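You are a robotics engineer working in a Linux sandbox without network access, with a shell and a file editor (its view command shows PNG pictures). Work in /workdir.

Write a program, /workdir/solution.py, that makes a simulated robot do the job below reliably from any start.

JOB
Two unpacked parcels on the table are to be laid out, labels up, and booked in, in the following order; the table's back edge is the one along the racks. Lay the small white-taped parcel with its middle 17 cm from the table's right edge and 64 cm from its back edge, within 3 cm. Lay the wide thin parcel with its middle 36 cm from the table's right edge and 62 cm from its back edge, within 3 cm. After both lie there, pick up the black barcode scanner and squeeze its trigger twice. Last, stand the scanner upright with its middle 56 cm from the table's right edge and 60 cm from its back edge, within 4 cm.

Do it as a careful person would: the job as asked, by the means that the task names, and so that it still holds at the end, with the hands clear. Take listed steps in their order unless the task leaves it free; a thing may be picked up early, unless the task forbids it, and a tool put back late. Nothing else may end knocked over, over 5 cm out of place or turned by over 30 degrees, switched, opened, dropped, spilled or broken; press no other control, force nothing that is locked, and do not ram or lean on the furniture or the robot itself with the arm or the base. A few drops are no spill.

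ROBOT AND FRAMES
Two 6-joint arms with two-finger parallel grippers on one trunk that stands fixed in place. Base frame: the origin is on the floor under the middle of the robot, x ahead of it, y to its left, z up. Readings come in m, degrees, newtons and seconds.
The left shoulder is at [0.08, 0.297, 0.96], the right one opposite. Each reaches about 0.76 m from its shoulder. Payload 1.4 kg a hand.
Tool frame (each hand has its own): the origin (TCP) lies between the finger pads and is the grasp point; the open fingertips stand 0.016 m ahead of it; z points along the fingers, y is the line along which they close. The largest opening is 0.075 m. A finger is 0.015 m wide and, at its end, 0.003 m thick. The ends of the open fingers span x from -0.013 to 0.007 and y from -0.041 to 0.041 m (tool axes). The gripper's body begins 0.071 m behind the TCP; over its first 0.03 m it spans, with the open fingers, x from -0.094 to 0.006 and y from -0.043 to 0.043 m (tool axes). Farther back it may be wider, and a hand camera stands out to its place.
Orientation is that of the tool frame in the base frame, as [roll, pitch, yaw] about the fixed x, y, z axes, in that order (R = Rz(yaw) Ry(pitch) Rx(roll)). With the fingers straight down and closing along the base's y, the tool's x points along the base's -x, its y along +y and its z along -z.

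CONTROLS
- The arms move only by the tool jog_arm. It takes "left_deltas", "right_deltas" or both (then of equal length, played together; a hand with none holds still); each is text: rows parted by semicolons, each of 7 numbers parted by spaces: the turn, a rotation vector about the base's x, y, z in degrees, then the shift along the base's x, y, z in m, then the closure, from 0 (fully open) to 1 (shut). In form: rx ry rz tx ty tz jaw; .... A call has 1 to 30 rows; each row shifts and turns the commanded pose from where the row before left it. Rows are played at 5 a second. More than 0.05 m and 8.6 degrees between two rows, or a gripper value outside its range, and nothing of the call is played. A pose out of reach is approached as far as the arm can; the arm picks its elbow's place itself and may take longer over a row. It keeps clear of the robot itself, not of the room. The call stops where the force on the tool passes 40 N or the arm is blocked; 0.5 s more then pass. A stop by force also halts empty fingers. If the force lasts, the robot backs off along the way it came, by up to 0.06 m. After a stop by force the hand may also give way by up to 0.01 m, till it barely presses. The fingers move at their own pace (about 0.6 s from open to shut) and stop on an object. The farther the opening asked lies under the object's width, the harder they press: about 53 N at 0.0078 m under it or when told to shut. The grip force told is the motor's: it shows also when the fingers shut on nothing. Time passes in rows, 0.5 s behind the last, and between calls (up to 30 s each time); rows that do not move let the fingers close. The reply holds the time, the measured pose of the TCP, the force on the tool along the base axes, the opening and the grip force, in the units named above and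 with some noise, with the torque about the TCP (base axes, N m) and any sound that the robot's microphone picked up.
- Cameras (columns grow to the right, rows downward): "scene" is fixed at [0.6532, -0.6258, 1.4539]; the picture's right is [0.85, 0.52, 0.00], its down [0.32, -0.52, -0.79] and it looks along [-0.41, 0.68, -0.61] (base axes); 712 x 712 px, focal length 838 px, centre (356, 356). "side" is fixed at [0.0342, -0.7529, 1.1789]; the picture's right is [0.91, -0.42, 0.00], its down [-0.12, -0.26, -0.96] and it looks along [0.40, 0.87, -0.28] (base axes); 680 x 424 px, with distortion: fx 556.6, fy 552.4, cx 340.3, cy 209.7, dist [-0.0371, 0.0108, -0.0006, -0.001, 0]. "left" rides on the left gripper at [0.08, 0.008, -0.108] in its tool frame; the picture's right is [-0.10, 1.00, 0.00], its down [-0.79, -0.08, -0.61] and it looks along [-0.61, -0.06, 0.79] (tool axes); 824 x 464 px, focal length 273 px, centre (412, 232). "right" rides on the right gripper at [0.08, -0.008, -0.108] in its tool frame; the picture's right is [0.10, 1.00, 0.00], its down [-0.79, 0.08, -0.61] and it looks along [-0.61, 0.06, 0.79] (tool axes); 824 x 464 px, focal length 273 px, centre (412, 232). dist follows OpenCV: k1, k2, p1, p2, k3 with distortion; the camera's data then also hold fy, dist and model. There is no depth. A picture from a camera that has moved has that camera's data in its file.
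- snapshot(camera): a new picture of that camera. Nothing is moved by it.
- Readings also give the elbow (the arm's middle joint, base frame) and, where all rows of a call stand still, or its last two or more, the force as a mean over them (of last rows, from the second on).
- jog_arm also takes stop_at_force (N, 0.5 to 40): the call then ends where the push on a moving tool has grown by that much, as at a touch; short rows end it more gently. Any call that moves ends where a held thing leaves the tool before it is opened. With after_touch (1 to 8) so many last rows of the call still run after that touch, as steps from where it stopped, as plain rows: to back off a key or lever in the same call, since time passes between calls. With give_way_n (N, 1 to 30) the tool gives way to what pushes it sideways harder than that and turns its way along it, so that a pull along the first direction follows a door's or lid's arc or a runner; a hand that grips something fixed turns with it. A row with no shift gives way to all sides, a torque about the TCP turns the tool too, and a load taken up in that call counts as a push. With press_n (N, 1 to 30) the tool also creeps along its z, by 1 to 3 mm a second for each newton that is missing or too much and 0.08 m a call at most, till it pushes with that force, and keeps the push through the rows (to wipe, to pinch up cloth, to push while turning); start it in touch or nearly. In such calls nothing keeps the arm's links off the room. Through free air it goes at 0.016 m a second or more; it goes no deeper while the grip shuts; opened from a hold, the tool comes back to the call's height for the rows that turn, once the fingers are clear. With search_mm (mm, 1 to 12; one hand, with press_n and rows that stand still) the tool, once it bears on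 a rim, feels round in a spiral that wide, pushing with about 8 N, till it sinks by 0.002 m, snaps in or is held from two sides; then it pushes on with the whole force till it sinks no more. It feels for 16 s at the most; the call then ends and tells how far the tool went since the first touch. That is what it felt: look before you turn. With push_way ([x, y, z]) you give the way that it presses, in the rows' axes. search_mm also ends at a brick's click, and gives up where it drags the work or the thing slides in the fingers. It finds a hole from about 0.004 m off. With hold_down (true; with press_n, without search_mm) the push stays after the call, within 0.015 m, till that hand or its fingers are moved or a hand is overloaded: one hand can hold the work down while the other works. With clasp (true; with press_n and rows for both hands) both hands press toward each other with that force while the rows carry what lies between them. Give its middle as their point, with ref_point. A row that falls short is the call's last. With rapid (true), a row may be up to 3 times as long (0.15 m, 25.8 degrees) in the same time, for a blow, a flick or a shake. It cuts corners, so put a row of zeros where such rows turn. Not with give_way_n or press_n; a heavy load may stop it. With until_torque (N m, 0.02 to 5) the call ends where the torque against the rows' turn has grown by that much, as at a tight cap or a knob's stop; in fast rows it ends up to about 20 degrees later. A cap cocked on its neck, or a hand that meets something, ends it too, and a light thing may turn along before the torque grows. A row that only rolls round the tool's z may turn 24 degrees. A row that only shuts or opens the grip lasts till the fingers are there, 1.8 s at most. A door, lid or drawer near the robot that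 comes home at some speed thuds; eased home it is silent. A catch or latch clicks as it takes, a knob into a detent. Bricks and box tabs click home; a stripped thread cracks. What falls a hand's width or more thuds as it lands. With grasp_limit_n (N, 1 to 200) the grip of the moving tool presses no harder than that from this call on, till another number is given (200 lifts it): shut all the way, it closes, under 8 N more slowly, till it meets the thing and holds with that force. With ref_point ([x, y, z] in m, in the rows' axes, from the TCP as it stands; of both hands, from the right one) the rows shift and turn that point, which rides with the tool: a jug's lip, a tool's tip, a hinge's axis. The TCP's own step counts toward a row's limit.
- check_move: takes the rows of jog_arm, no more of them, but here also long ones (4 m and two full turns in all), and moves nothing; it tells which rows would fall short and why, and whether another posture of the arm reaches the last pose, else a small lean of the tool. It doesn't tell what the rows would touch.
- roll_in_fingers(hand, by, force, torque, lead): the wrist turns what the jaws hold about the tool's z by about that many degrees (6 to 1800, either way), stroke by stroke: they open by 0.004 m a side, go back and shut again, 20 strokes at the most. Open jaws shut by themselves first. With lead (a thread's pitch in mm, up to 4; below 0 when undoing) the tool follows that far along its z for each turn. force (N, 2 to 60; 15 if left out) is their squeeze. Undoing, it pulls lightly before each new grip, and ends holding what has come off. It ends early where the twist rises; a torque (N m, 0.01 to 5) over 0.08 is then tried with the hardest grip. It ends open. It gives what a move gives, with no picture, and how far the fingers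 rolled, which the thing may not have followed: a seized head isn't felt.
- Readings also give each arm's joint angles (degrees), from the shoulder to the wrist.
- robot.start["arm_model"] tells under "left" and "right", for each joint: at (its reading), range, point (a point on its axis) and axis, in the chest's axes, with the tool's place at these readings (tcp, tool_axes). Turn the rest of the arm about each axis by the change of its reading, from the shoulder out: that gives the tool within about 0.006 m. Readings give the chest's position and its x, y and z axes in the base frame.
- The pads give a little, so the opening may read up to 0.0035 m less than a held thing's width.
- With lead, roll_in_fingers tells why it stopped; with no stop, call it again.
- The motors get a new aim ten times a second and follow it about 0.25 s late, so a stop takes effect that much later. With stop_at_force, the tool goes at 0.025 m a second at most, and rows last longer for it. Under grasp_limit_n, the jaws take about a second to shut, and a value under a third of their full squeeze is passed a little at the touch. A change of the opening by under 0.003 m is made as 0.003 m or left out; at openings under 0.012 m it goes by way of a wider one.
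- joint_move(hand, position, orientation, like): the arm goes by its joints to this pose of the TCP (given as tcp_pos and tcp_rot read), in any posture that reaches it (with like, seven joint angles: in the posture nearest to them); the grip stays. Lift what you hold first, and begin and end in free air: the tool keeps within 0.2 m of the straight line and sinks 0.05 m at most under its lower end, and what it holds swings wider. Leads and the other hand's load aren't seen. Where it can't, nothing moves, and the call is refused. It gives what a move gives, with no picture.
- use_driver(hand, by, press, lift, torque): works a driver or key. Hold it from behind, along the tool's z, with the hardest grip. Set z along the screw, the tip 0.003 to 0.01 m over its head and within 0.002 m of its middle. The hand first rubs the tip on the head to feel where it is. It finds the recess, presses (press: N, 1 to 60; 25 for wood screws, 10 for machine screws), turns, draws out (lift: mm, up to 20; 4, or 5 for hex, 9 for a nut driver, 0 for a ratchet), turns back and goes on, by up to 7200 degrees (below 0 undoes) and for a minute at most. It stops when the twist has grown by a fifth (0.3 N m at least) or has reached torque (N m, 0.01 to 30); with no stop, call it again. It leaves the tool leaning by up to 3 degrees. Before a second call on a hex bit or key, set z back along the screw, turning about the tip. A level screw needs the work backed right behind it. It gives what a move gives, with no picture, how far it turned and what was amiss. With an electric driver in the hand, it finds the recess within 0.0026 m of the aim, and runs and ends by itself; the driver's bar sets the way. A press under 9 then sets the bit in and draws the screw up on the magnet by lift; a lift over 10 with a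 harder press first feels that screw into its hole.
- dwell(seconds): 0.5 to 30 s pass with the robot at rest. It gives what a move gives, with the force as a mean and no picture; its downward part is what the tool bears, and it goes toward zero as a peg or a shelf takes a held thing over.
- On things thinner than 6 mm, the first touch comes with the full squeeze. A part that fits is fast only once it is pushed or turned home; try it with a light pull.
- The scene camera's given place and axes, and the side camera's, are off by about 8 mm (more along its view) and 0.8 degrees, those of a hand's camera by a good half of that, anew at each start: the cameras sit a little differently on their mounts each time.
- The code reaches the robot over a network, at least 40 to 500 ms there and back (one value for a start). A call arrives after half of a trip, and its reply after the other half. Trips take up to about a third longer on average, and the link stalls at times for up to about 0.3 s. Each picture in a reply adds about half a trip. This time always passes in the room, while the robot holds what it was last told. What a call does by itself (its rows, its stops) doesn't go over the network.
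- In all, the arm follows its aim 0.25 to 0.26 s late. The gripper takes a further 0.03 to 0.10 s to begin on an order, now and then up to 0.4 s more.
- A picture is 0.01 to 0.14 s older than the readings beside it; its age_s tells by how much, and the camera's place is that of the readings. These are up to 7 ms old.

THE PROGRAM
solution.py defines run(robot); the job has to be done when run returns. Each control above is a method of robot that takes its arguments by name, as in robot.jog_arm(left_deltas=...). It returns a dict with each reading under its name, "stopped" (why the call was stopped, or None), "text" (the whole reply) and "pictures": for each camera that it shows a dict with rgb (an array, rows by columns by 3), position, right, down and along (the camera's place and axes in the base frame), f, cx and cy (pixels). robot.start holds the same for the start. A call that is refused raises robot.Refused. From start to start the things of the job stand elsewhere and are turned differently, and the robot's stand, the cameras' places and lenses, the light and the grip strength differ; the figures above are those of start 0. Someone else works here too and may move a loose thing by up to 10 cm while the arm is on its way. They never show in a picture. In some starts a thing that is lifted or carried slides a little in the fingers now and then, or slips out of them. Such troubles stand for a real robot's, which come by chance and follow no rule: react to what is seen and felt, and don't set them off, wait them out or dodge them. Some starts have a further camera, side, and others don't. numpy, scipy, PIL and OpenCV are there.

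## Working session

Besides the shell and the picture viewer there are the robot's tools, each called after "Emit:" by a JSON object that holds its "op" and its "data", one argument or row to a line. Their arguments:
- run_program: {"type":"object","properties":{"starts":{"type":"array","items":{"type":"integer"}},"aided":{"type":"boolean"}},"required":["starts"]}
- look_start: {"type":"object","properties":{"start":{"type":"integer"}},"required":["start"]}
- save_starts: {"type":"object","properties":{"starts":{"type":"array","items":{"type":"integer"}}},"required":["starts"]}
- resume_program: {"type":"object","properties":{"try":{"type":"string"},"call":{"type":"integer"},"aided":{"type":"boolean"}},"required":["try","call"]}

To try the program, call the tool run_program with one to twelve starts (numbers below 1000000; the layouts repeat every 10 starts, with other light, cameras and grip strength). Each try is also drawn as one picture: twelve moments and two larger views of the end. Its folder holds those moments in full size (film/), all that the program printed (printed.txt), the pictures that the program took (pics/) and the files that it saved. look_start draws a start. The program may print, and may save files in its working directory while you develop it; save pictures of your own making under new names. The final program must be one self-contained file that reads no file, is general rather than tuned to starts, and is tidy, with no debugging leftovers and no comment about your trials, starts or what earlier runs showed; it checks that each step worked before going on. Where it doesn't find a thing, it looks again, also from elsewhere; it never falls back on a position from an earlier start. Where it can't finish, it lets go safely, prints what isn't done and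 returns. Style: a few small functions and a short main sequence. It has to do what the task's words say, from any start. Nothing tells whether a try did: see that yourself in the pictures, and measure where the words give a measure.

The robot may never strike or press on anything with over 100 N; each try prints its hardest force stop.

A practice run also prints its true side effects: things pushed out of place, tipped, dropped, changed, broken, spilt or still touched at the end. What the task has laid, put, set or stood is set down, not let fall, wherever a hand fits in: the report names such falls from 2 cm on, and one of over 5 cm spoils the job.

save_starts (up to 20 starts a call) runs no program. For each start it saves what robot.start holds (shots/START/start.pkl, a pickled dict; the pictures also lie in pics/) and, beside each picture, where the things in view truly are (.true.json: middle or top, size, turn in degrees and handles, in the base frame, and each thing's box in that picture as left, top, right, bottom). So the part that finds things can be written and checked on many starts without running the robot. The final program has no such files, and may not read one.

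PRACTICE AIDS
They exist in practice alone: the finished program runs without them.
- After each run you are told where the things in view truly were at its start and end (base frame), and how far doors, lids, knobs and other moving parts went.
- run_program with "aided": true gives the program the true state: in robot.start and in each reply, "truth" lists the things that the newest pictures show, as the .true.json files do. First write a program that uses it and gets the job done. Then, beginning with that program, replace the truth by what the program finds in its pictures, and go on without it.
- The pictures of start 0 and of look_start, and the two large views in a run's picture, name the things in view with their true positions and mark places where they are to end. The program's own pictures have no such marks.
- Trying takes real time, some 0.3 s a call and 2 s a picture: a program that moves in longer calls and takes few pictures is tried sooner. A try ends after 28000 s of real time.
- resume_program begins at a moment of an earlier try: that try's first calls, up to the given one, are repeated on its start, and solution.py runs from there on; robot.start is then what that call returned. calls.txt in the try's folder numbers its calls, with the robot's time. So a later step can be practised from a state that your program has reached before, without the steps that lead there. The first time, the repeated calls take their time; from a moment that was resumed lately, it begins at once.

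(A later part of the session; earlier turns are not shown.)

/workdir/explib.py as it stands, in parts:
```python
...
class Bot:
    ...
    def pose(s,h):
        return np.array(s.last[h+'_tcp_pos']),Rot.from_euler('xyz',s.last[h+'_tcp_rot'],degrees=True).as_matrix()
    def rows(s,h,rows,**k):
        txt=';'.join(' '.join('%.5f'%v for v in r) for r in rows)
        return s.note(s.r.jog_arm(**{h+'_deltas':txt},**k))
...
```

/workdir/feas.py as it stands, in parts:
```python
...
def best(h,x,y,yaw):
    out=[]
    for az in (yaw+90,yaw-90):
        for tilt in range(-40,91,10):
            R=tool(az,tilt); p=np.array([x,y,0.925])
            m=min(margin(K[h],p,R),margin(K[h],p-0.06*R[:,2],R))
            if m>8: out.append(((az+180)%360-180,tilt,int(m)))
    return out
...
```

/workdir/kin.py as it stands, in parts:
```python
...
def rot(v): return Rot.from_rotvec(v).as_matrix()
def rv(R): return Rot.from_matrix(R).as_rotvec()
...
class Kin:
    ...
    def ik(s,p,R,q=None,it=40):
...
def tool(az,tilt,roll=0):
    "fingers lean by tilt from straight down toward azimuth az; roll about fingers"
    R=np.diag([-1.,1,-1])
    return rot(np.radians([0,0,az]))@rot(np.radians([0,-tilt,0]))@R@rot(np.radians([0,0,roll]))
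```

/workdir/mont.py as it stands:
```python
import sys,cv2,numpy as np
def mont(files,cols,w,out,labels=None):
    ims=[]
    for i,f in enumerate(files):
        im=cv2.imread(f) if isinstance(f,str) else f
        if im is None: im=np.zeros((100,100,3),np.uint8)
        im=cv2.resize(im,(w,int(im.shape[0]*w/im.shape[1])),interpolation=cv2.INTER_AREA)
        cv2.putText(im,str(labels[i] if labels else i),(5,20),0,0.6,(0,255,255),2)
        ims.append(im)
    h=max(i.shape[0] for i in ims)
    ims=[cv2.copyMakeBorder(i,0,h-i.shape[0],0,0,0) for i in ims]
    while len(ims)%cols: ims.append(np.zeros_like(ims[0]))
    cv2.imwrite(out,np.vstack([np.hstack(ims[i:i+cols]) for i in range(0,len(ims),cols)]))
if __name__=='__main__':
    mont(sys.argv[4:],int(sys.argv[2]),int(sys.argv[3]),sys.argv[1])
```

```bash
cd /workdir; cat > fit0.py <<'E'
"""measuring tool: fits camera poses and model sizes with the truth known"""
import numpy as np,cv2,pickle,json
from scipy.optimize import least_squares
from scipy.ndimage import map_coordinates
from kin import rot,rv
np.set_printoptions(precision=4,suppress=True,linewidth=200)
class V:
    def __init__(s,p):
        s.rgb=p['rgb'];s.c=np.array(p['position'],float);s.R=np.array([p['right'],p['down'],p['along']],float);s.f=p['f'];s.cc=np.array([p['cx'],p['cy']])-0.5
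        im=cv2.GaussianBlur(s.rgb.astype(np.float32),(0,0),0.7)+8
        s.F={'brown':np.log(im[...,0]/im[...,2]),'dark':-im.mean(2)/100,'cloth':np.log(im[...,2]/im[...,0])+np.log(im.mean(2))}
        s.x=np.zeros(6)
    def proj(s,P,x=None):
        x=s.x if x is None else x
        q=(P-s.c-x[3:])@rot(x[:3])@s.R.T
        return q[...,:2]/np.maximum(q[...,2:],1e-3)*s.f+s.cc,q[...,2]
def box(c,sz,yaw):
    g=np.array([[i,j,k] for i in(-.5,.5) for j in(-.5,.5) for k in(-.5,.5)])*sz
    return g@rot([0,0,yaw]).T+c
def hull_samples(v,parts,step=5,mask=None):
    "parts: list of (verts,kind)"
    H=[];out=[]
    for P,k in parts:
        uv,z=v.proj(P)
        if z.min()<0.02: H.append(None);continue
        i=cv2.convexHull(uv.astype(np.float32),returnPoints=False)[:,0];H.append((i,uv))
    for n,(P,k) in enumerate(parts):
        if H[n] is None: continue
        i,uv=H[n]
        for a,b in zip(i,np.roll(i,-1)):
            d=uv[b]-uv[a];L=np.linalg.norm(d);nn=np.array([d[1],-d[0]])/L
            if nn@(uv[a]-uv[i].mean(0))<0: nn=-nn
            m=int(L/step+np.random.rand())
            for t in (np.arange(m)+.5)/max(m,1):
                p=uv[a]+t*d
                if not(4<p[0]<v.rgb.shape[1]-5 and 4<p[1]<v.rgb.shape[0]-5): continue
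                if mask is not None and mask[int(p[1]),int(p[0])]: continue
                if k!='cloth' and any(H[o] is not None and o!=n and parts[o][1]!='cloth' and cv2.pointPolygonTest(H[o][1][H[o][0]].astype(np.float32),(float(p[0]),float(p[1])),True)>-3 for o in range(len(parts))): continue
                out.append((n,a,b,t,p,nn))
    return out
def search(v,kind,p,n,r):
    s=np.arange(-r-2,r+2.01,0.5);xy=p[:,None]+s[None,:,None]*n[:,None]
    pr=map_coordinates(v.F[kind],[xy[...,1],xy[...,0]],order=1,mode='nearest')
    g=(pr[:,:-4]-pr[:,4:]); s=s[2:-2]; w=g*np.exp(-.5*(s/r)**2)
    j=np.clip(w.argmax(1),1,len(s)-2);I=np.arange(len(p))
    a,b,c=g[I,j-1],g[I,j],g[I,j+1]
    return s[j]+0.5*np.clip(0.5*(a-c)/np.minimum(a-2*b+c,-1e-6),-1,1),b
def handmask(v,cam):
    m=np.zeros(v.rgb.shape[:2],np.uint8)
    if cam in('left','right'):
        poly=np.array([[345,180],[200,325],[270,464],[640,464],[680,335],[500,170],[480,180],[490,325],[420,325],[420,360],[365,360],[365,190]])
        if cam=='right': poly=np.c_[824-poly[:,0],poly[:,1]]
        cv2.fillPoly(m,[poly],1)
    return m
def observe(v,parts,r,mask,table=None):
    S=hull_samples(v,[p for p in parts],mask=mask);obs=[]
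    for k in set(p[1] for p in parts):
        s=[x for x in S if parts[x[0]][1]==k]
        if not s: continue
        p=np.array([x[4] for x in s]);n=np.array([x[5] for x in s]);d,g=search(v,k,p,n,r)
        for x,dd,gg in zip(s,d,g):
            if gg>{'brown':0.15,'dark':0.15,'cloth':0.05}[k]:
                # perspective-correct parameter
                z=v.proj(parts[x[0]][0][[x[1],x[2]]])[1];t=x[3]*z[0]/(x[3]*z[0]+(1-x[3])*z[1])
                obs.append((x[0],x[1],x[2],t,x[4]+dd*x[5],x[5]))
    return obs
def resid(v,parts,obs,x=None):
    off=np.cumsum([0]+[len(p[0]) for p in parts]);A=np.vstack([p[0] for p in parts])
    n,a,b,t,p,nn=[np.array(z) for z in zip(*obs)]
    P=A[off[n]+a]*(1-t[:,None])+A[off[n]+b]*t[:,None]
    return ((v.proj(P,x)[0]-p)*nn).sum(1)
def draw(v,parts,obs=(),k=2):
    im=cv2.resize(v.rgb[...,::-1],None,fx=k,fy=k,interpolation=cv2.INTER_CUBIC)
    for P,_ in parts:
        uv,z=v.proj(P)
        if z.min()>0.02: cv2.polylines(im,[np.int32((cv2.convexHull(uv.astype(np.float32))+.5)*k*16-8)],True,(0,255,0),1,cv2.LINE_AA,4)
    for o in obs: cv2.circle(im,tuple(np.int32((o[4]+.5)*k)),1,(0,0,255),-1)
    return im
def truth(s):
    T={}
    for c in('scene','left','right','side'):
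        try:
            for o in json.load(open(f'shots/{s}/pics/000_{c}.true.json'))['things']: T.setdefault(o['name'],o)
        except FileNotFoundError: pass
    return T
def parcels(T): return [(box(np.array(T[n]['centre']),np.array(T[n]['size']),np.radians(T[n]['yaw'])),'brown') for n in('slim white-taped parcel','thin flat parcel')]
def table(T,e):
    c=T['sorting table']['centre']
    return [(np.array([[c[0]+x,c[1]+y,0.75] for x in(e[0],e[1]) for y in(e[2],e[3])]),'cloth')]
def scanner(T,d):
    o=T['barcode scanner'];a=np.array(T['barcode scanner trigger']['axis']);R=rot([0,0,np.arctan2(a[1],a[0])-np.pi/2]);c=np.array([*o['centre'][:2],0.75])
    # x = facing
    fl,fw,fh,hx0,hx1,ha,hb,x0,x1,hw,z0,z1,r,rb,ha1,hb1=d
    foot=box(np.array([0,0,fh/2]),np.array([fl,fw,fh]),0)
    t=np.arange(16)*np.pi/8
    handle=np.vstack([np.c_[hx+a_*np.cos(t),b_*np.sin(t),np.full(16,z)] for hx,z,a_,b_ in((hx0,fh,ha,hb),(hx1,z0,ha1,hb1))])
    pts=[]
    for sx,sz,rr in((1,1,r),(1,-1,r),(-1,1,rb),(-1,-1,rb*0.7)):
        cx=x1-rr if sx>0 else x0+rr;cz=z1-rr if sz>0 else z0+rr
        for u in np.linspace(0,np.pi/2,4):
            for w in np.linspace(0,np.pi/2,3):
                for sy in(-1,1):
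                    q=rr-r+r*np.cos(w);pts.append([cx+sx*q*np.cos(u),sy*(hw/2-r+r*np.sin(w)),cz+sz*q*np.sin(u)])
    return [(P@R.T+c,'dark') for P in(foot,handle,np.array(pts))]
E
cat > m1.py <<'E'
from fit0 import *
from mont import mont
views=[]
for s in range(20):
    d=pickle.load(open(f'shots/{s}/start.pkl','rb'));T=truth(s)
    v=V(d['pictures']['scene']);views.append((v,T,'scene',s))
    # camera from the true boxes of the parcels
    bx={o['name']:o['box'] for o in json.load(open(f'shots/{s}/pics/000_scene.true.json'))['things']}
    def r(x):
        out=[]
        for (P,_),n in zip(parcels(T),('slim white-taped parcel','thin flat parcel')):
            uv=v.proj(P,x)[0];out+=list(np.r_[uv.min(0),uv.max(0)]-bx[n])
        return np.r_[out,x[:3]/0.014,x[3:]/0.008]
    v.x=least_squares(r,np.zeros(6)).x
e=np.array([-0.394,0.406,-0.625,0.625]);D=np.array([.115,.064,.004,-.003,-.003,.02,.016,-.035,.05,.066,.143,.193,.007,.02,.02,.016])
for r in(10,6,4,3,2,2):
    O=[observe(v,parcels(T)+table(T,e)+scanner(T,D),r,None) for v,T,_,_ in views]
    for it in range(2):
      for (v,T,c,s),o in zip(views,O):
        parts=parcels(T)+table(T,e)+scanner(T,D)
        v.x=least_squares(lambda x:np.r_[resid(v,parts,o,x),x[:3]/0.014,x[3:]/0.008],v.x,loss='cauchy',f_scale=0.7,x_scale=0.01,max_nfev=8).x
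      g=least_squares(lambda g:np.concatenate([resid(v,parcels(T)+table(T,g[:4])+scanner(T,g[4:]),o) for (v,T,c,s),o in zip(views,O)]+[(g-np.r_[e,D])/0.002]),np.r_[e,D],loss='cauchy',f_scale=0.7,x_scale=0.01,max_nfev=4)
      e,D=g.x[:4],g.x[4:]
    print(r,e,D,np.median(np.abs(g.fun)))
for v,T,c,s in views: print(s,np.degrees(v.x[:3]),v.x[3:]*1000)
pickle.dump((e,D,[v.x for v,_,_,_ in views]),open('m1.pkl','wb'))
mont([draw(v,parcels(T)+table(T,e)+scanner(T,D),o) for (v,T,c,s),o in list(zip(views,O))[1:5]],2,900,'view/a.png')
E
time python3 m1.py
```

```text
Traceback (most recent call last):
  File "/workdir/m1.py", line 8, in <module>
    bx={o['name']:o['box'] for o in json.load(open(f'shots/{s}/pics/000_scene.true.json'))['things']}
                  ~^^^^^^^
KeyError: 'box'

real	0m1.383s
user	0m0.929s
sys	0m0.210s
```

View /workdir/view/a.png

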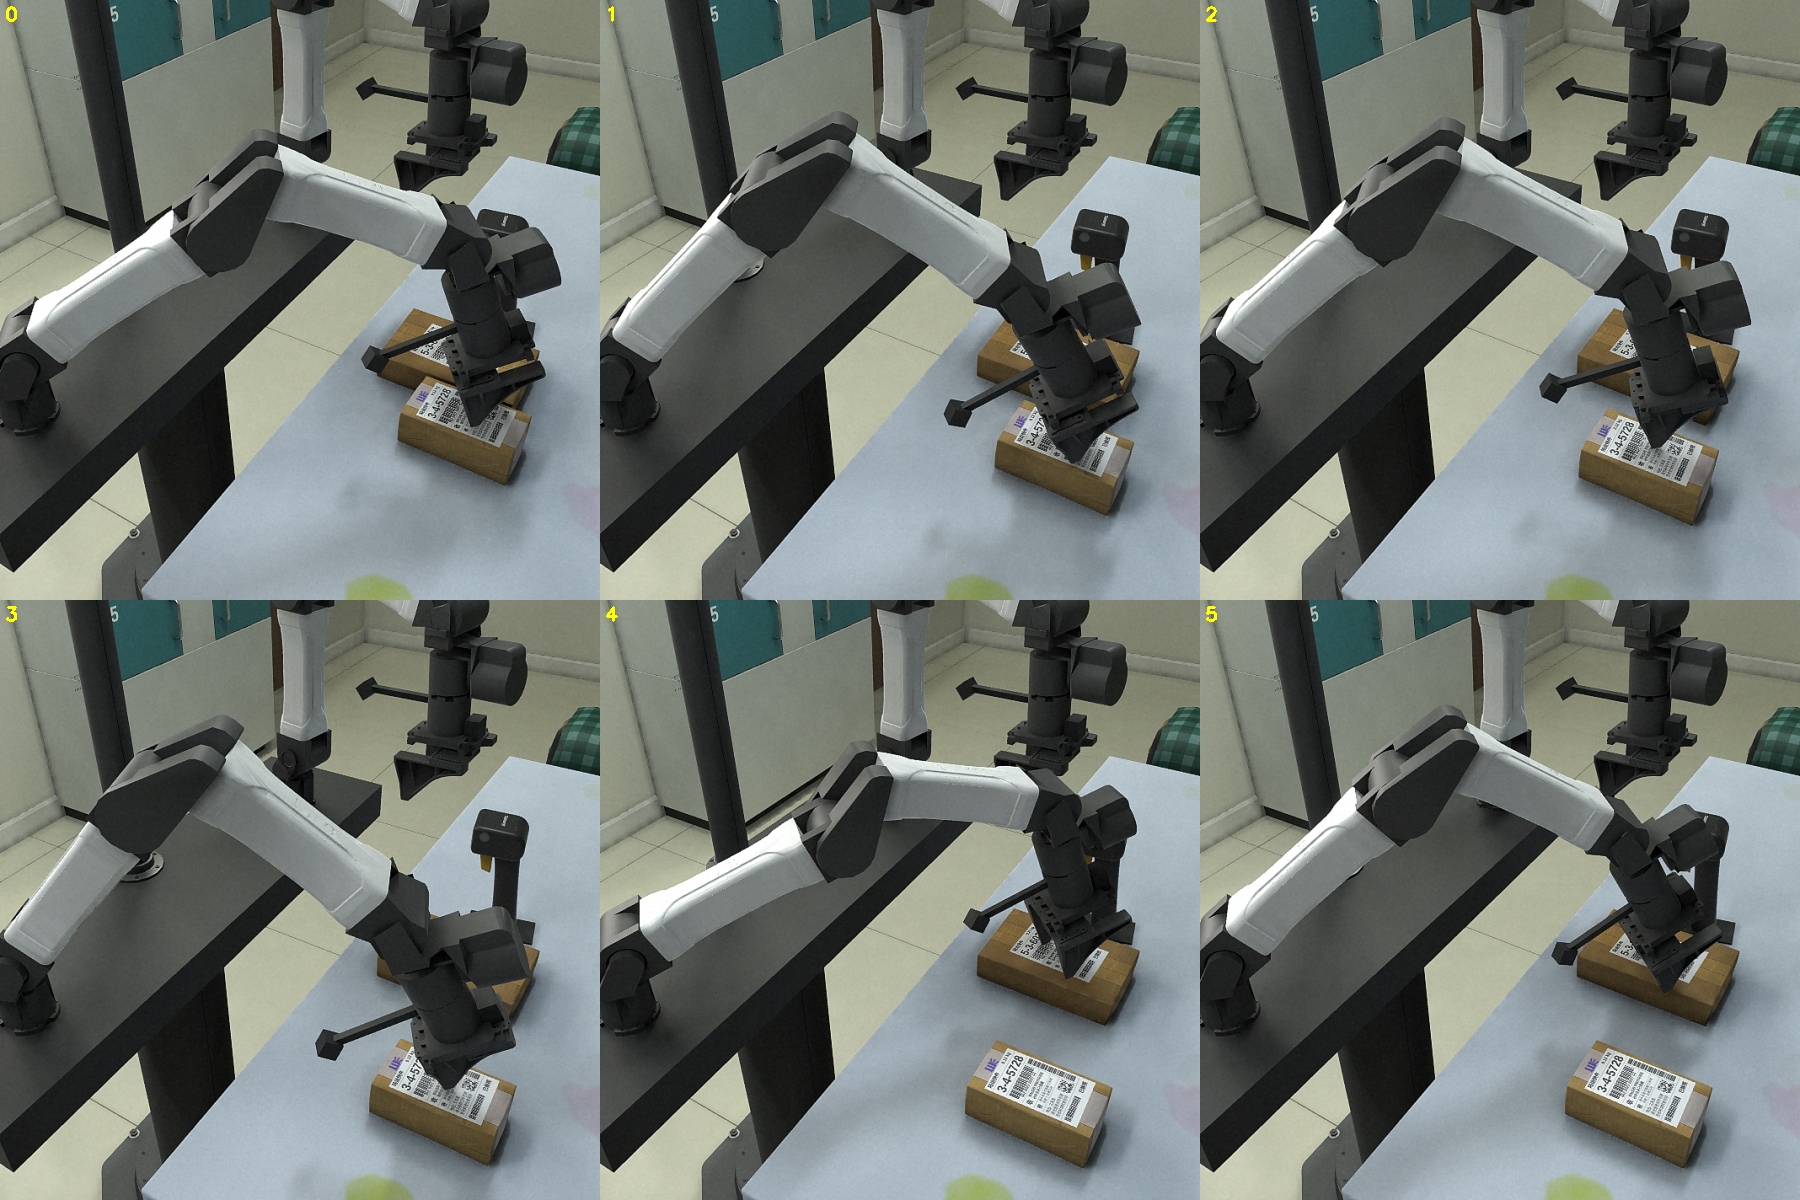

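```bash
cd /workdir; python3 - <<'E'
s=open('fit0.py').read()
s=s.replace("""        uv,z=v.proj(P)
        if z.min()<0.02: H.append(None);continue
""","""        uv,z=v.proj(P)
        if k=='cloth': H.append((np.arange(len(P)),uv));continue
        if z.min()<0.02: H.append(None);continue
""")
s=s.replace("""            if nn@(uv[a]-uv[i].mean(0))<0: nn=-nn
""","""            if k=='cloth':
                if v.proj(P[[a,b]])[1].min()<0.05: continue
            elif nn@(uv[a]-uv[i].mean(0))<0: nn=-nn
""")
s=s.replace("""    return [(np.array([[c[0]+x,c[1]+y,0.75] for x in(e[0],e[1]) for y in(e[2],e[3])]),'cloth')]""",
"""    C=np.array([[c[0]+x,c[1]+y,0.75] for x,y in((e[0],e[2]),(e[0],e[3]),(e[1],e[3]),(e[1],e[2]))])
    return [(np.vstack([np.linspace(C[i],C[(i+1)%4],20,endpoint=False) for i in range(4)]),'cloth')]""")
s=s.replace("""        if z.min()>0.02: cv2""","""        if _=='cloth':
            for a in range(len(P)):
                if min(z[a],z[a-1])>0.05: cv2.line(im,tuple(np.int32((uv[a]+.5)*k)),tuple(np.int32((uv[a-1]+.5)*k)),(0,255,0),1,cv2.LINE_AA)
        elif z.min()>0.02: cv2""")
open('fit0.py','w').write(s)
E
sed -i "s/o\['box'\] for o/o.get('box') for o/" m1.py; time python3 m1.py
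```

```text
10 [-0.3977  0.4058 -0.6229  0.6249] [ 0.1123  0.0563  0.0024 -0.0093  0.0042  0.0194  0.0181 -0.0199  0.0586  0.0683  0.1481  0.1952  0.0127  0.0243  0.0179  0.0153] 1.1590481978208258
6 [-0.4001  0.4082 -0.6232  0.6246] [ 0.1142  0.0567  0.0017 -0.01    0.0047  0.0199  0.0173 -0.0188  0.0581  0.0671  0.149   0.1954  0.0092  0.0227  0.0179  0.0157] 0.8492103255458822
4 [-0.4017  0.4163 -0.6235  0.6242] [ 0.1153  0.0565  0.0018 -0.0101  0.005   0.0198  0.0175 -0.0185  0.0582  0.0665  0.1492  0.1955  0.0086  0.0223  0.0178  0.0157] 0.706591444836334
3 [-0.4026  0.4171 -0.6238  0.624 ] [ 0.1159  0.0565  0.0018 -0.0102  0.0052  0.0198  0.0176 -0.0184  0.0584  0.0663  0.1494  0.1955  0.0084  0.0222  0.0177  0.0157] 0.6477766320189847
2 [-0.4033  0.4174 -0.6239  0.6238] [ 0.1166  0.0563  0.0018 -0.0102  0.0054  0.0198  0.0175 -0.0182  0.0585  0.0663  0.1494  0.1956  0.0085  0.0218  0.0177  0.0157] 0.5806531352338415
2 [-0.4041  0.4179 -0.6241  0.6236] [ 0.1167  0.0561  0.0019 -0.0102  0.0055  0.0198  0.0176 -0.018   0.0587  0.0663  0.1493  0.1955  0.0085  0.0214  0.0177  0.0157] 0.5926965160574271
0 [-0.2093  0.3398 -0.1369] [-13.3462 -18.9207  39.0244]
1 [-1.6162 -0.0999  1.9852] [-10.2141  50.038   19.0023]
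2 [-0.4721  0.7197  0.4715] [ 6.6413 -9.6177 25.1017]
3 [-0.124  -1.6541  0.3667] [ -6.5081 -10.6035  29.324 ]
4 [-1.0117 -0.1255 -1.0635] [-12.624   -4.5046  51.6625]
5 [-1.5832 -0.338  -0.0441] [ -5.2468 -11.3457  36.3316]
6 [-1.2376  0.6293 -0.776 ] [-1.684  13.2791 25.826 ]
7 [-1.1639 -1.4301  0.45  ] [-9.377  -5.1315 27.1052]
8 [-1.1296 -0.1174 -0.5304] [ 2.4411 -7.6707 28.1059]
9 [-0.2184  0.964   0.0436] [ 14.6402 -11.911   35.297 ]
10 [-0.6186 -0.6941 -0.0453] [-2.0218 -1.8407 24.3428]
11 [-0.2682  1.022   0.0182] [ -1.2485  -5.0698 -10.8851]
12 [-0.9535 -0.8865  1.0702] [-1.9775 -1.3814 30.2734]
13 [-2.0228 -0.1659  0.9678] [-9.9742 28.0221 15.756 ]
14 [-0.4439 -0.6088 -0.7738] [ -1.3046 -31.1092  35.5577]
15 [-0.2756 -1.208   0.4006] [-14.6721   5.349   25.201 ]
16 [-1.3898  0.3585  0.3974] [ 0.3046  9.6396 31.6031]
17 [-0.8209  1.0834 -0.1882] [-10.3405 -25.0767  39.9505]
18 [-1.0231 -0.8622  0.429 ] [-0.8699 -4.845  38.2269]
19 [-0.3586 -0.2516  0.1934] [ 7.0135  9.67   39.2499]
real	0m38.167s
user	0m39.816s
sys	0m0.407s
```

View /workdir/view/a.png

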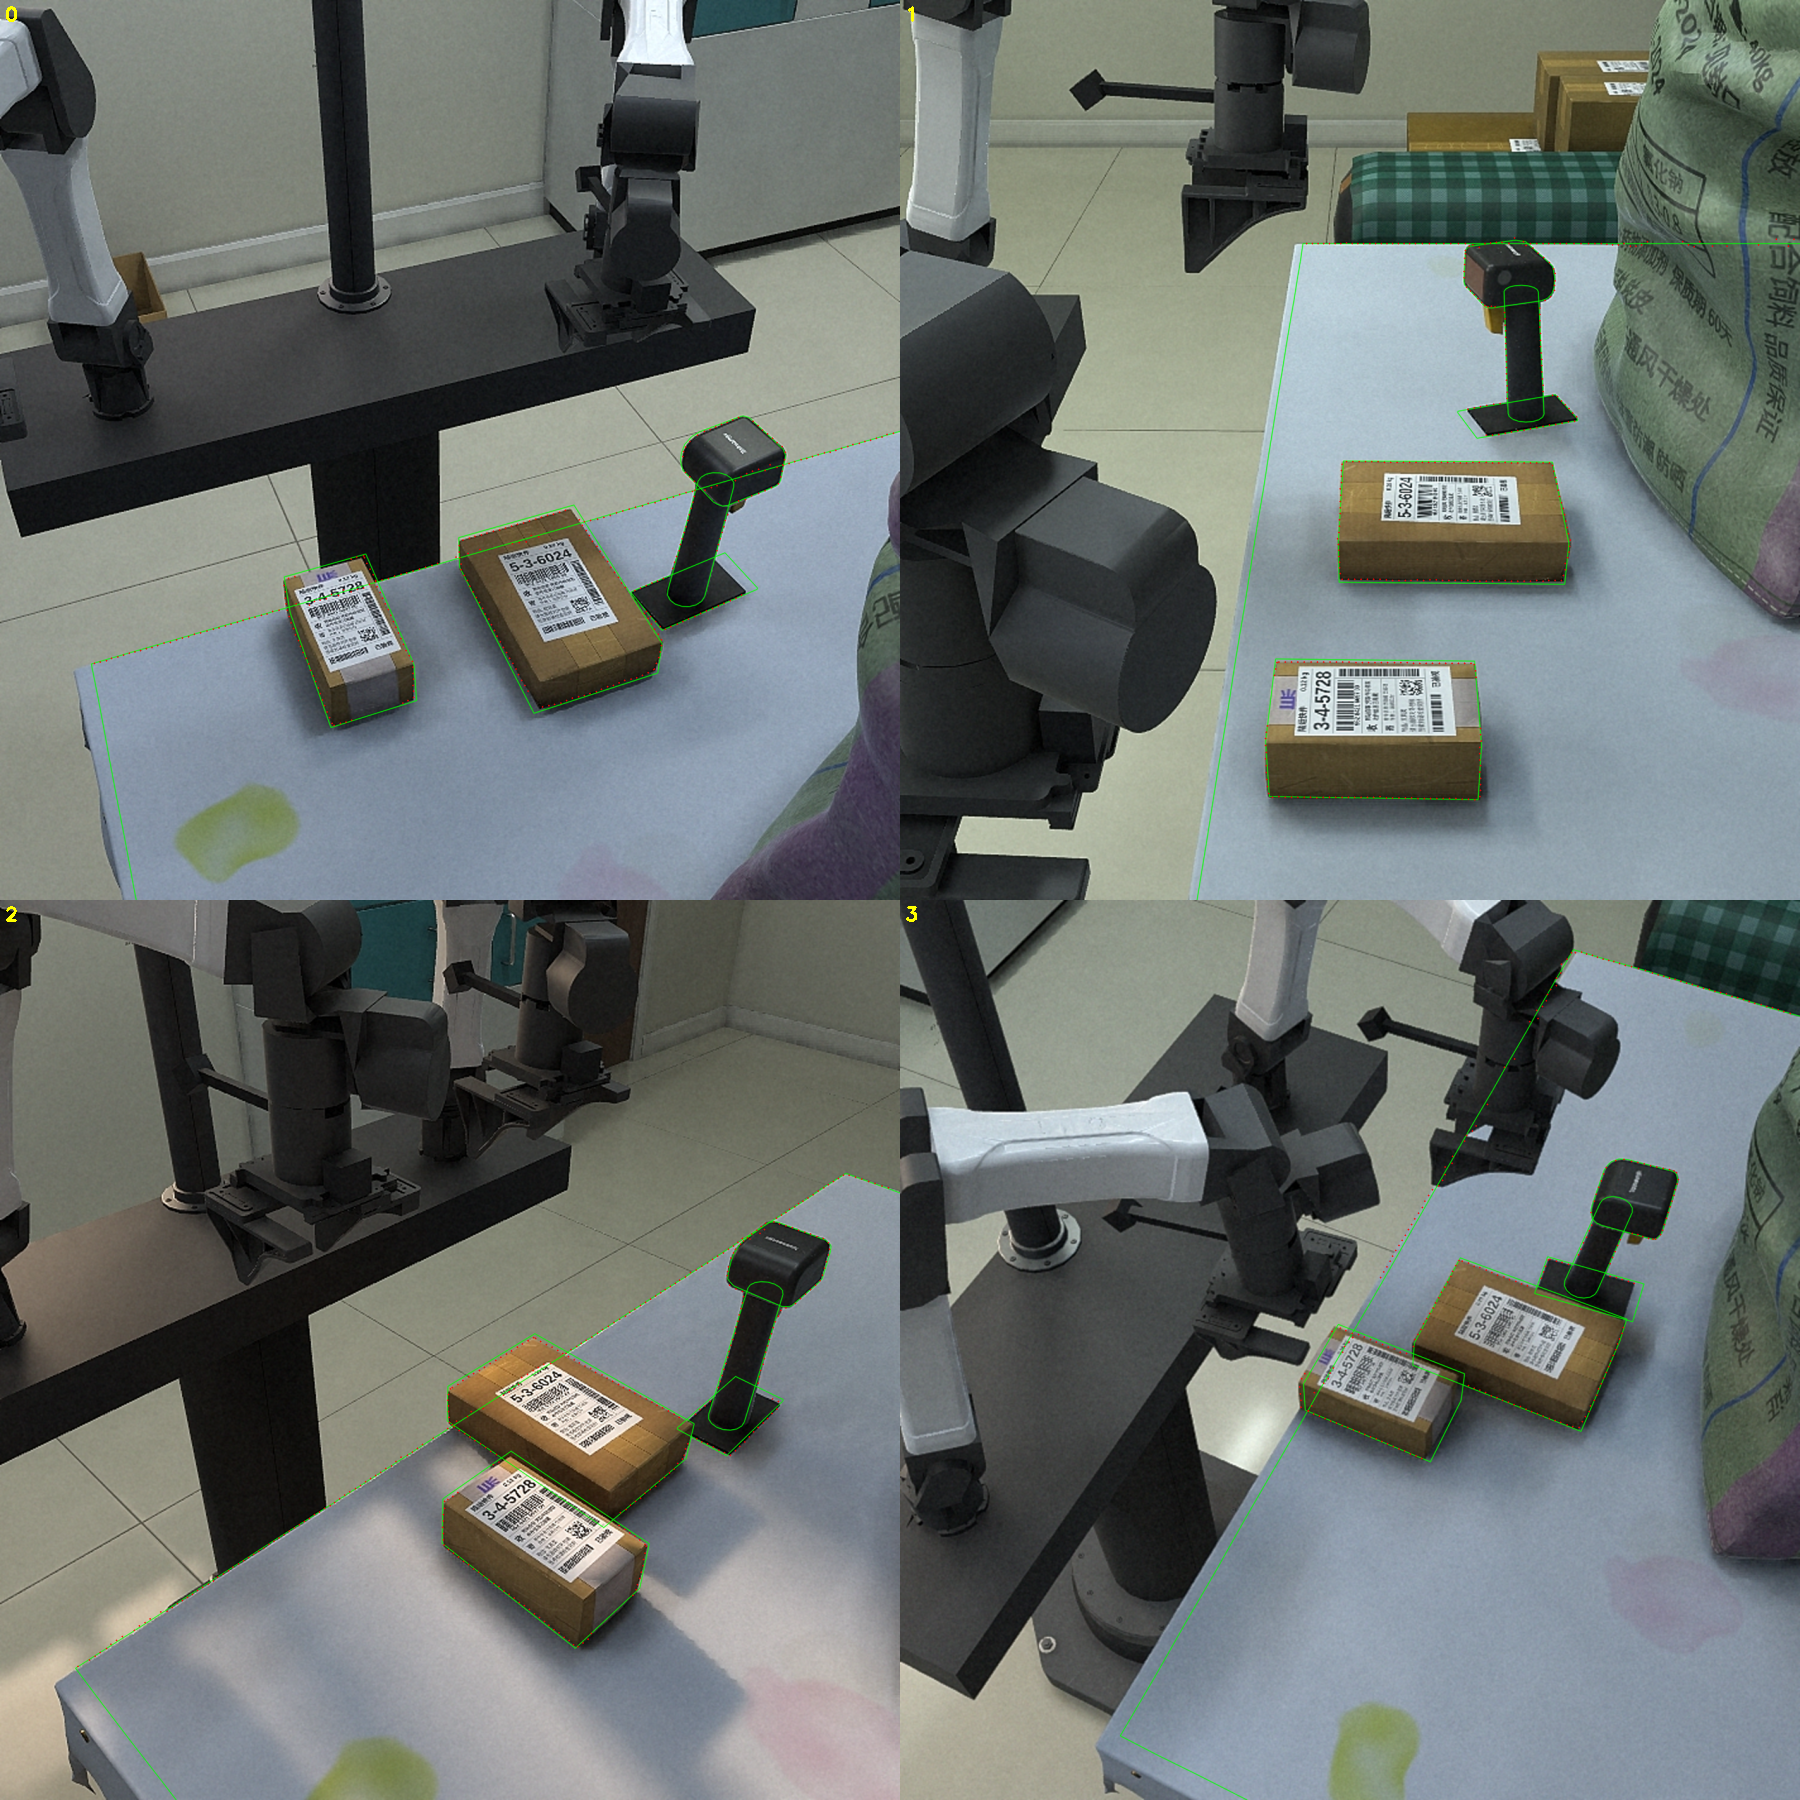

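```bash
cd /workdir; python3 - <<'E'
s=open('fit0.py').read()
s=s.replace("ha1,hb1=d","ha1,hb1,fx=d").replace("np.array([0,0,fh/2])","np.array([fx,0,fh/2])")
s=s.replace("def parcels(T): return [(box(np.array(T[n]['centre']),np.array(T[n]['size']),","def parcels(T,d=np.zeros(3)): return [(box(np.array(T[n]['centre']),np.array(T[n]['size'])+d,")
open('fit0.py','w').write(s)
E
cat > m1.py <<'E'
from fit0 import *
from mont import mont
views=[]
for s in range(20):
    d=pickle.load(open(f'shots/{s}/start.pkl','rb'));T=truth(s)
    for c in('scene','left'):
        v=V(d['pictures'][c])
        bx={o['name']:o.get('box') for o in json.load(open(f'shots/{s}/pics/000_{c}.true.json'))['things']}
        names=('slim white-taped parcel','thin flat parcel')
        if any(bx.get(n) is None for n in names): continue
        v.sig=np.r_[[0.012]*3,[0.008]*3] if c=='scene' else np.r_[[0.05]*3,[0.01]*3]
        def r(x):
            out=[]
            for (P,_),n in zip(parcels(T),names):
                uv=v.proj(P,x)[0];out+=list(np.r_[uv.min(0),uv.max(0)]-bx[n])
            return np.r_[out,x/v.sig]
        f=least_squares(r,np.zeros(6));v.x=f.x
        if s<5: print(s,c,np.degrees(v.x[:3]),v.x[3:]*1000,f.fun[:8].round(1))
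        views.append((v,T,c,s))
e=np.array([-0.405,0.405,-0.635,0.630,0,0,0]);D=np.array([.103,.056,.003,-.01,.005,.02,.0175,-.02,.0575,.066,.148,.193,.008,.02,.018,.016,-0.006])
M=lambda T,e,D:parcels(T,e[4:])+table(T,e)+scanner(T,D)
for r in(8,6,4,3,2,2):
    O=[observe(v,M(T,e,D),r,handmask(v,c)) for v,T,c,_ in views]
    for it in range(1):
      for (v,T,c,s),o in zip(views,O):
        parts=M(T,e,D)
        v.x=least_squares(lambda x:np.r_[resid(v,parts,o,x)*0.4,x/v.sig],v.x,loss='soft_l1',f_scale=0.4,x_scale=0.01,max_nfev=8).x
      # joint step
      g0=np.r_[e,D];n=len(g0);H=np.eye(n)/0.003**2;b=np.zeros(n);keep=[]
      for (v,T,c,s),o in zip(views,O):
        r0=resid(v,M(T,e,D),o);w=0.4/np.sqrt(1+(r0/0.8)**2)
        Jg=np.array([(resid(v,M(T,*np.split(g0+1e-5*u,[7])),o)-r0)/1e-5 for u in np.eye(n)]).T*w[:,None]
        pp=M(T,e,D);Jx=np.array([(resid(v,pp,o,v.x+1e-5*u)-r0)/1e-5 for u in np.eye(6)]).T*w[:,None]
        A=np.linalg.inv(Jx.T@Jx+np.diag(1/v.sig**2));B=Jg.T@Jx;bx=Jx.T@(r0*w)+v.x/v.sig**2
        H+=Jg.T@Jg-B@A@B.T;b+=Jg.T@(r0*w)-B@A@bx;keep.append((A,B,bx,r0))
      dg=-np.linalg.solve(H,b);e,D=np.split(g0+dg,[7])
      for (v,_,_,_),(A,B,bx,_) in zip(views,keep): v.x=v.x-A@(bx+B.T@dg)
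    print(r,e,D,np.median(np.abs(np.concatenate([k[3] for k in keep]))))
for cc in('scene','left'):
  for v,T,c,s in views:
    if c==cc: print(s,c,np.degrees(v.x[:3]).round(1),(v.x[3:]*1000).round(0))
pickle.dump((e,D),open('m1.pkl','wb'))
mont([draw(v,M(T,e,D),o) for (v,T,c,s),o in zip(views,O) if c=='left'][:4],2,900,'view/a.png')
E
time python3 m1.py
```

```text
0 scene [-1.1659  4.0052 -1.7673] [10.0549 -2.9041 23.1793] [ 2.1 -5.3  2.1 -6.  -2.3 -3.5 -2.3 14.6]
0 left [-1.6553 -1.0628  1.9579] [-4.6158  3.4648 12.9401] [-4.3 -7.6 11.8  3.3  1.3  3.2 -7.5  1.2]
1 scene [0.1931 1.0761 0.5681] [ 3.3988  1.0478 -1.5592] [ 0.4 -2.2  2.6  0.5 -1.6 -0.8 -1.4  2.3]
1 left [-2.316   0.1004 -2.6314] [-13.3317   6.4422   8.0749] [-0.3 -1.5  1.7  1.1 -0.   0.  -1.2  0.4]
2 scene [-0.0283  1.0859  0.2407] [ 7.2487 -5.0943 11.9302] [-0.7 -1.2  1.7  0.3 -0.3 -0.7 -0.8  1.4]
2 left [-1.2179  4.2074  3.5551] [-4.5648 -2.7638 10.4696] [-1.  -0.8  3.   0.5 -0.5  0.1 -1.2  0.4]
3 scene [-0.7093  0.8578 -0.1705] [14.9669 -8.7608 19.9497] [-0.2 -2.7  1.4 -1.  -1.2 -0.7 -0.2  4.3]
3 left [ 0.1289  0.2584 -3.6659] [-22.4411   4.7228   3.0332] [-0.5 -3.5  1.3  2.1  0.   1.  -0.5  0.2]
4 scene [ 0.0976  0.9412 -0.9416] [  8.9046 -14.9239  19.1759] [-0.3 -1.3  2.   2.2 -2.  -1.6  0.2  0.8]
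4 left [-0.2073  0.6578  7.3713] [ -1.206  -22.8515   8.9219] [ 0.5  0.   1.5  2.  -1.5 -2.2 -0.6  0.2]
8 [-0.4062  0.4038 -0.6322  0.6308 -0.0039 -0.0035 -0.0031] [ 0.1028  0.0552  0.0029 -0.0102  0.0053  0.0191  0.0176 -0.018   0.0574  0.0653  0.1457  0.191   0.0078  0.0215  0.0176  0.0156 -0.0058] 0.9295389327515953
6 [-0.4068  0.4049 -0.632   0.631  -0.0045 -0.0042 -0.0036] [ 0.1027  0.055   0.0028 -0.0101  0.0054  0.0188  0.0176 -0.0177  0.0573  0.0649  0.1453  0.1904  0.0073  0.0218  0.0175  0.0154 -0.0059] 0.3204867937751832
4 [-0.4071  0.4061 -0.632   0.6311 -0.0048 -0.0045 -0.0037] [ 0.1026  0.055   0.0028 -0.01    0.0054  0.0188  0.0176 -0.0177  0.0572  0.0648  0.1451  0.1903  0.0072  0.0218  0.0175  0.0153 -0.0059] 0.2518525226496287
3 [-0.4072  0.4069 -0.6321  0.6311 -0.0049 -0.0046 -0.0036] [ 0.1026  0.0549  0.0028 -0.0099  0.0053  0.0188  0.0176 -0.0177  0.0572  0.0648  0.1452  0.1902  0.0071  0.0217  0.0174  0.0152 -0.0059] 0.24391745091935862
2 [-0.4072  0.4074 -0.6321  0.6311 -0.005  -0.0046 -0.0036] [ 0.1026  0.0549  0.0028 -0.0099  0.0053  0.0188  0.0175 -0.0177  0.0572  0.0647  0.1452  0.1901  0.007   0.0216  0.0174  0.0153 -0.0059] 0.24443248111404778
2 [-0.4072  0.4077 -0.6321  0.6311 -0.005  -0.0046 -0.0036] [ 0.1026  0.0549  0.0028 -0.0099  0.0053  0.0188  0.0175 -0.0176  0.0572  0.0646  0.1452  0.1901  0.007   0.0216  0.0174  0.0153 -0.0059] 0.24349089679824787
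0 scene [0.6 1.3 0. ] [-5. -6.  7.]
1 scene [0.2 1.2 0.4] [ -8.   4. -17.]
2 scene [0.4 0.4 0. ] [-2.  4. -6.]
3 scene [ 0.3 -0.1  0.1] [-2. -5.  5.]
4 scene [ 0.3  0.4 -0.4] [ 4. -9.  6.]
5 scene [-0.6 -0.1 -0.2] [-7. -4.  4.]
6 scene [-0.1  0.9 -0.6] [ 4. 12. -6.]
7 scene [-0.6  0.2  0.1] [-3.  6. -8.]
8 scene [-0.2  0.3 -0.4] [ 4.  0. -4.]
9 scene [ 0.6  0.6 -0.2] [8. 3. 6.]
10 scene [ 0.2  0.3 -0.1] [ -1.  12. -10.]
11 scene [-0.5  0.4  0.2] [ 1. -4.  3.]
12 scene [-0.2  0.5  0.6] [ 4. -1.  3.]
13 scene [-0.7  1.  -0.2] [-5.  2. -7.]
14 scene [ 0.3 -0.1 -0.3] [  8. -14.   8.]
15 scene [ 0.7 -0.8  1.2] [ 7. 12. -5.]
16 scene [-0.2  0.5  0.5] [ 5.  4. -2.]
17 scene [-0.   0.9 -0.2] [-7. -9. 10.]
18 scene [ 0.  -0.2  0.5] [1. 6. 1.]
19 scene [ 0.6  0.2 -0.3] [-1. 17.  7.]
0 left [ 0.4 -3.7 -2.2] [-3. -3. -6.]
1 left [-3.2 -0.7 -3.7] [-8. 12. -5.]
2 left [-1.5  4.7  2.7] [8. 2. 6.]
3 left [-0.8  2.6 -4.6] [ 1. 13.  8.]
4 left [-1.8  0.2  6.2] [  0. -13.  -1.]
5 left [2.1 4.2 1.3] [15. 12. -1.]
6 left [-0.2  1.9  1.1] [ 4. -4. -3.]
7 left [0.9 1.  0.7] [7. 1. 2.]
8 left [ 2.9 -3.1 -3.6] [ 3. -0. -9.]
9 left [ 0.4  2.1 -0.6] [2. 0. 6.]
10 left [ 0.  -4.2 -2.9] [-7. -0. -3.]
11 left [-3.2  0.1 -3.7] [-1.  3. -5.]
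12 left [-0.1  4.4  2.8] [17. -3. -4.]
13 left [-1.4  2.5 -4.6] [ 7. 16. -3.]
14 left [-1.6  0.2  5.7] [-1. -4.  1.]
15 left [2.4 4.7 1.2] [11.  8. 10.]
16 left [0.5 1.3 1.2] [ 8.  3. -3.]
17 left [0.7 1.4 0.7] [ 3.  1. -1.]
18 left [ 2.6 -1.7 -3.4] [-3. -2. -4.]
19 left [ 1.   1.8 -0.6] [-1.  5.  7.]
real	0m20.373s
user	0m20.113s
sys	0m0.430s
```

```bash
cd /workdir; cat > m2.py <<'E'
from fit0 import *
from mont import mont
from scipy.spatial.transform import Rotation as Rot
e,D=pickle.load(open('m1.pkl','rb'))
M=lambda T:parcels(T,e[4:])+table(T,e)+scanner(T,D)
T0=truth(0);ims=[]
sig=np.r_[[0.06]*3,[0.015]*3]
for f in('runs/002_start0/log1.pkl','runs/003_start0/log2.pkl'):
  for L in pickle.load(open(f,'rb')):
    c=L['cam']
    if c not in('left','right'): continue
    T=dict(T0);T.update({o['name']:o for o in L['truth']})
    v=V(L['pic']);parts=M(T);best=None;rng=np.random.default_rng(0)
    tp=np.array(L['read'][c+'_tcp_pos']);tR=Rot.from_euler('xyz',L['read'][c+'_tcp_rot'],degrees=True).as_matrix()
    for k in range(7):
        w=np.zeros(3) if k==0 else rng.normal(0,0.04,3)
        v.x=np.r_[w,np.cross(w,v.c-tp)]
        try:
          for r in(20,12,8,4,2):
            o=observe(v,parts,r,handmask(v,c))
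            v.x=least_squares(lambda x:np.r_[resid(v,parts,o,x)*0.5,x/sig],v.x,loss='cauchy',f_scale=r/6,x_scale=0.01,max_nfev=6).x
        except Exception as ex: continue
        sc=(np.abs(resid(v,parts,o))<0.7).sum()
        if best is None or sc>best[0]: best=(sc,v.x.copy(),o)
    sc,v.x,o=best
    dt=v.c+v.x[3:]+rot(v.x[:3])@(tp-v.c)-tp
    print(c,L['tag'],sc,len(o),'q',np.array(L['read'][c+'_joint angles'])[[0,1,3,4,5,6]].round(0),'world',np.degrees(v.x[:3]).round(1),'tool',np.degrees(tR.T@v.x[:3]).round(1),'tcp err',(dt*1000).round(0),(tR.T@dt*1000).round(0))
    ims.append(draw(v,parts,o))
E
time python3 m2.py
```

```text
left start 367 402 q [  9.   4. 100.  77.  90.   9.] world [ 0.4 -3.8 -2.3] tool [-0.4 -3.8  2.2] tcp err [ 4. -6. -1.] [-4. -6.  1.]
left a 271 302 q [ 5.  8. 86. 76. 91.  5.] world [ 0.9 -3.5 -2.1] tool [-0.5 -3.5  2.2] tcp err [ 2. -6.  3.] [-3. -6. -2.]
left b 237 292 q [  7. -15. 117.  44.  94.   6.] world [ 1.4 -3.4 -1.2] tool [-0.5 -3.4  1.7] tcp err [ 0. -5. 10.] [-6. -5. -8.]
left c 254 299 q [  7.  -3. 105.  48.  96.  10.] world [ 1.3 -3.3 -1.7] tool [-0.  -3.4  1.9] tcp err [ 1. -6.  9.] [-5. -7. -7.]
left d 246 283 q [ 4. 15. 84. 61. 95. 13.] world [ 1.3 -3.3 -1.9] tool [-0.  -3.5  2. ] tcp err [ 2. -6.  5.] [-3. -6. -5.]
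right e 251 272 q [ 32.  -8. 118.  30.  82. -10.] world [-0.  -1.1 -1.9] tool [ 1.8 -0.7  1. ] tcp err [-8. -2.  5.] [ 3.  4. -8.]
right f 215 266 q [ 43.  23. 103.  -0.  76. -10.] world [ 0.1 -0.4 -2.1] tool [ 1.9 -0.3  1. ] tcp err [-9. -4.  3.] [ 2.  6. -8.]
right g 158 219 q [ 43.  36.  87.   2.  62. -17.] world [-0.2  0.2 -1.8] tool [1.5 0.3 1. ] tcp err [-9. -2.  1.] [ 1.  8. -4.]
right above 262 353 q [37. 50. 62. 43. 91.  2.] world [-0.4 -1.5 -1.8] tool [ 1.8 -1.   1.1] tcp err [-7.  2.  5.] [ 2.  5. -6.]
right touch 265 357 q [37. 50. 62. 43. 91.  2.] world [-0.4 -1.5 -1.7] tool [ 1.8 -1.   1.1] tcp err [-7.  2.  5.] [ 2.  6. -6.]
right drag 179 260 q [24. 40. 91. 24. 85. -9.] world [-0.7 -1.2 -1.7] tool [ 1.8 -0.6  1. ] tcp err [-8.  2.  6.] [ 2.  6. -8.]
right above 254 340 q [37. 58. 52. 51. 90.  0.] world [-0.5 -1.7 -1.6] tool [ 1.9 -1.   1.1] tcp err [-6.  2.  5.] [ 2.  5. -6.]
right touch 237 323 q [37. 58. 55. 48. 90.  0.] world [-0.5 -1.7 -1.6] tool [ 1.8 -1.1  1.1] tcp err [-6.  3.  6.] [ 1.  6. -7.]
right drag 232 377 q [29. 45. 80. 26. 84. -8.] world [-0.1 -1.3 -1.4] tool [ 1.4 -1.   0.7] tcp err [-9.  6.  7.] [-1. 11. -7.]
right above 281 358 q [30. 48. 70. 43. 90.  0.] world [-0.6 -1.6 -1.7] tool [ 1.9 -1.1  1.1] tcp err [-6.  3.  5.] [ 2.  6. -6.]
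right touch 269 349 q [30. 49. 71. 40. 90.  0.] world [-0.6 -1.6 -1.7] tool [ 1.9 -1.1  1.1] tcp err [-6.  3.  6.] [ 2.  6. -7.]
right drag 268 372 q [21. 41. 88. 26. 83. -9.] world [-0.4 -1.1 -1.2] tool [ 1.3 -0.8  0.6] tcp err [-8.  6.  7.] [ 0.  9. -7.]
right above 191 284 q [47. 71. 18. 70. 90. -0.] world [-0.4 -1.6 -1.5] tool [ 1.9 -0.8  0.9] tcp err [-5.  2.  6.] [-0.  6. -6.]
right touch 206 304 q [47. 68. 35. 57. 90. -0.] world [-0.5 -1.6 -1.3] tool [ 1.9 -0.7  0.8] tcp err [-6.  2.  5.] [ 1.  5. -5.]
right drag 211 293 q [43. 52. 70. 30. 84. -4.] world [-0.8 -0.8 -0.8] tool [ 1.4 -0.   0.2] tcp err [-8.  4.  9.] [-2.  9. -8.]
right above 163 277 q [49. 73. 20. 66. 90. -0.] world [-0.4 -1.6 -1.4] tool [ 1.8 -0.7  0.8] tcp err [-5.  2.  5.] [-0.  6. -5.]
right touch 155 258 q [49. 70. 33. 57. 90. -0.] world [-1.1 -1.3 -1.1] tool [ 2.  -0.   0.5] tcp err [-6.  2.  7.] [-0.  5. -8.]
right drag 171 256 q [46. 54. 68. 27. 83. -3.] world [-0.1 -0.9 -0.9] tool [ 1.1 -0.6  0.3] tcp err [-11.   5.   8.] [-1. 12. -7.]
real	0m29.358s
user	0m29.367s
sys	0m0.165s
```

```bash
cd /workdir; cat > exp3.py <<'E'
def run(robot):
    b=Bot(robot);h='left';k=b.kin[h]
    cp,cR=b.pose(h)
    def q(): return np.array(b.last[h+'_joint angles'])[k.idx]
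    def cmd(p,R,tag='',pad=0,step=0.03):
        nonlocal cp,cR
        d=p-cp;w=np.degrees(rv(R@cR.T));n=int(max(1,np.ceil(np.linalg.norm(d)/step),np.ceil(np.linalg.norm(w)/7)))
        rep=b.rows(h,[np.r_[w/n,d/n,0]]*n+[np.zeros(7)]*pad);cp,cR=np.array(p),R
        qc=np.degrees(k.ik(cp,cR,np.radians(q()))[0])
        print(tag,rep['time'],'err',((b.pose(h)[0]-cp)*1000).round(1),'q',q(),'lag',(qc-q()).round(1),rep[h+'_contact_force'],rep['stopped'])
    R=tool(15,40);p=np.array([0.52,0.45,0.95])
    cmd(p,R,'go')
    for i in range(4): cmd(p,R,'wait')
    for ax in(0,1,2):
        for s in(1,1,1,1,-1,-1,-1,-1):
            cmd(cp+0.004*s*np.eye(3)[ax],R,f'{ax} {s}')
        cmd(cp,R,'wait',pad=4)
    for i in range(2):
        cmd(p+[0,0,0.05],R,'up');cmd(cp,R,'wait',pad=4);cmd(p,R,'down');cmd(cp,R,'wait',pad=4)
    cmd(p+[0,0,0.05],R,'slow up',step=0.005);cmd(cp,R,'wait',pad=4);cmd(p,R,'slow down',step=0.005);cmd(cp,R,'wait',pad=4)
E
cat kin.py explib.py exp3.py > solution.py
```

```text
(no output)
```

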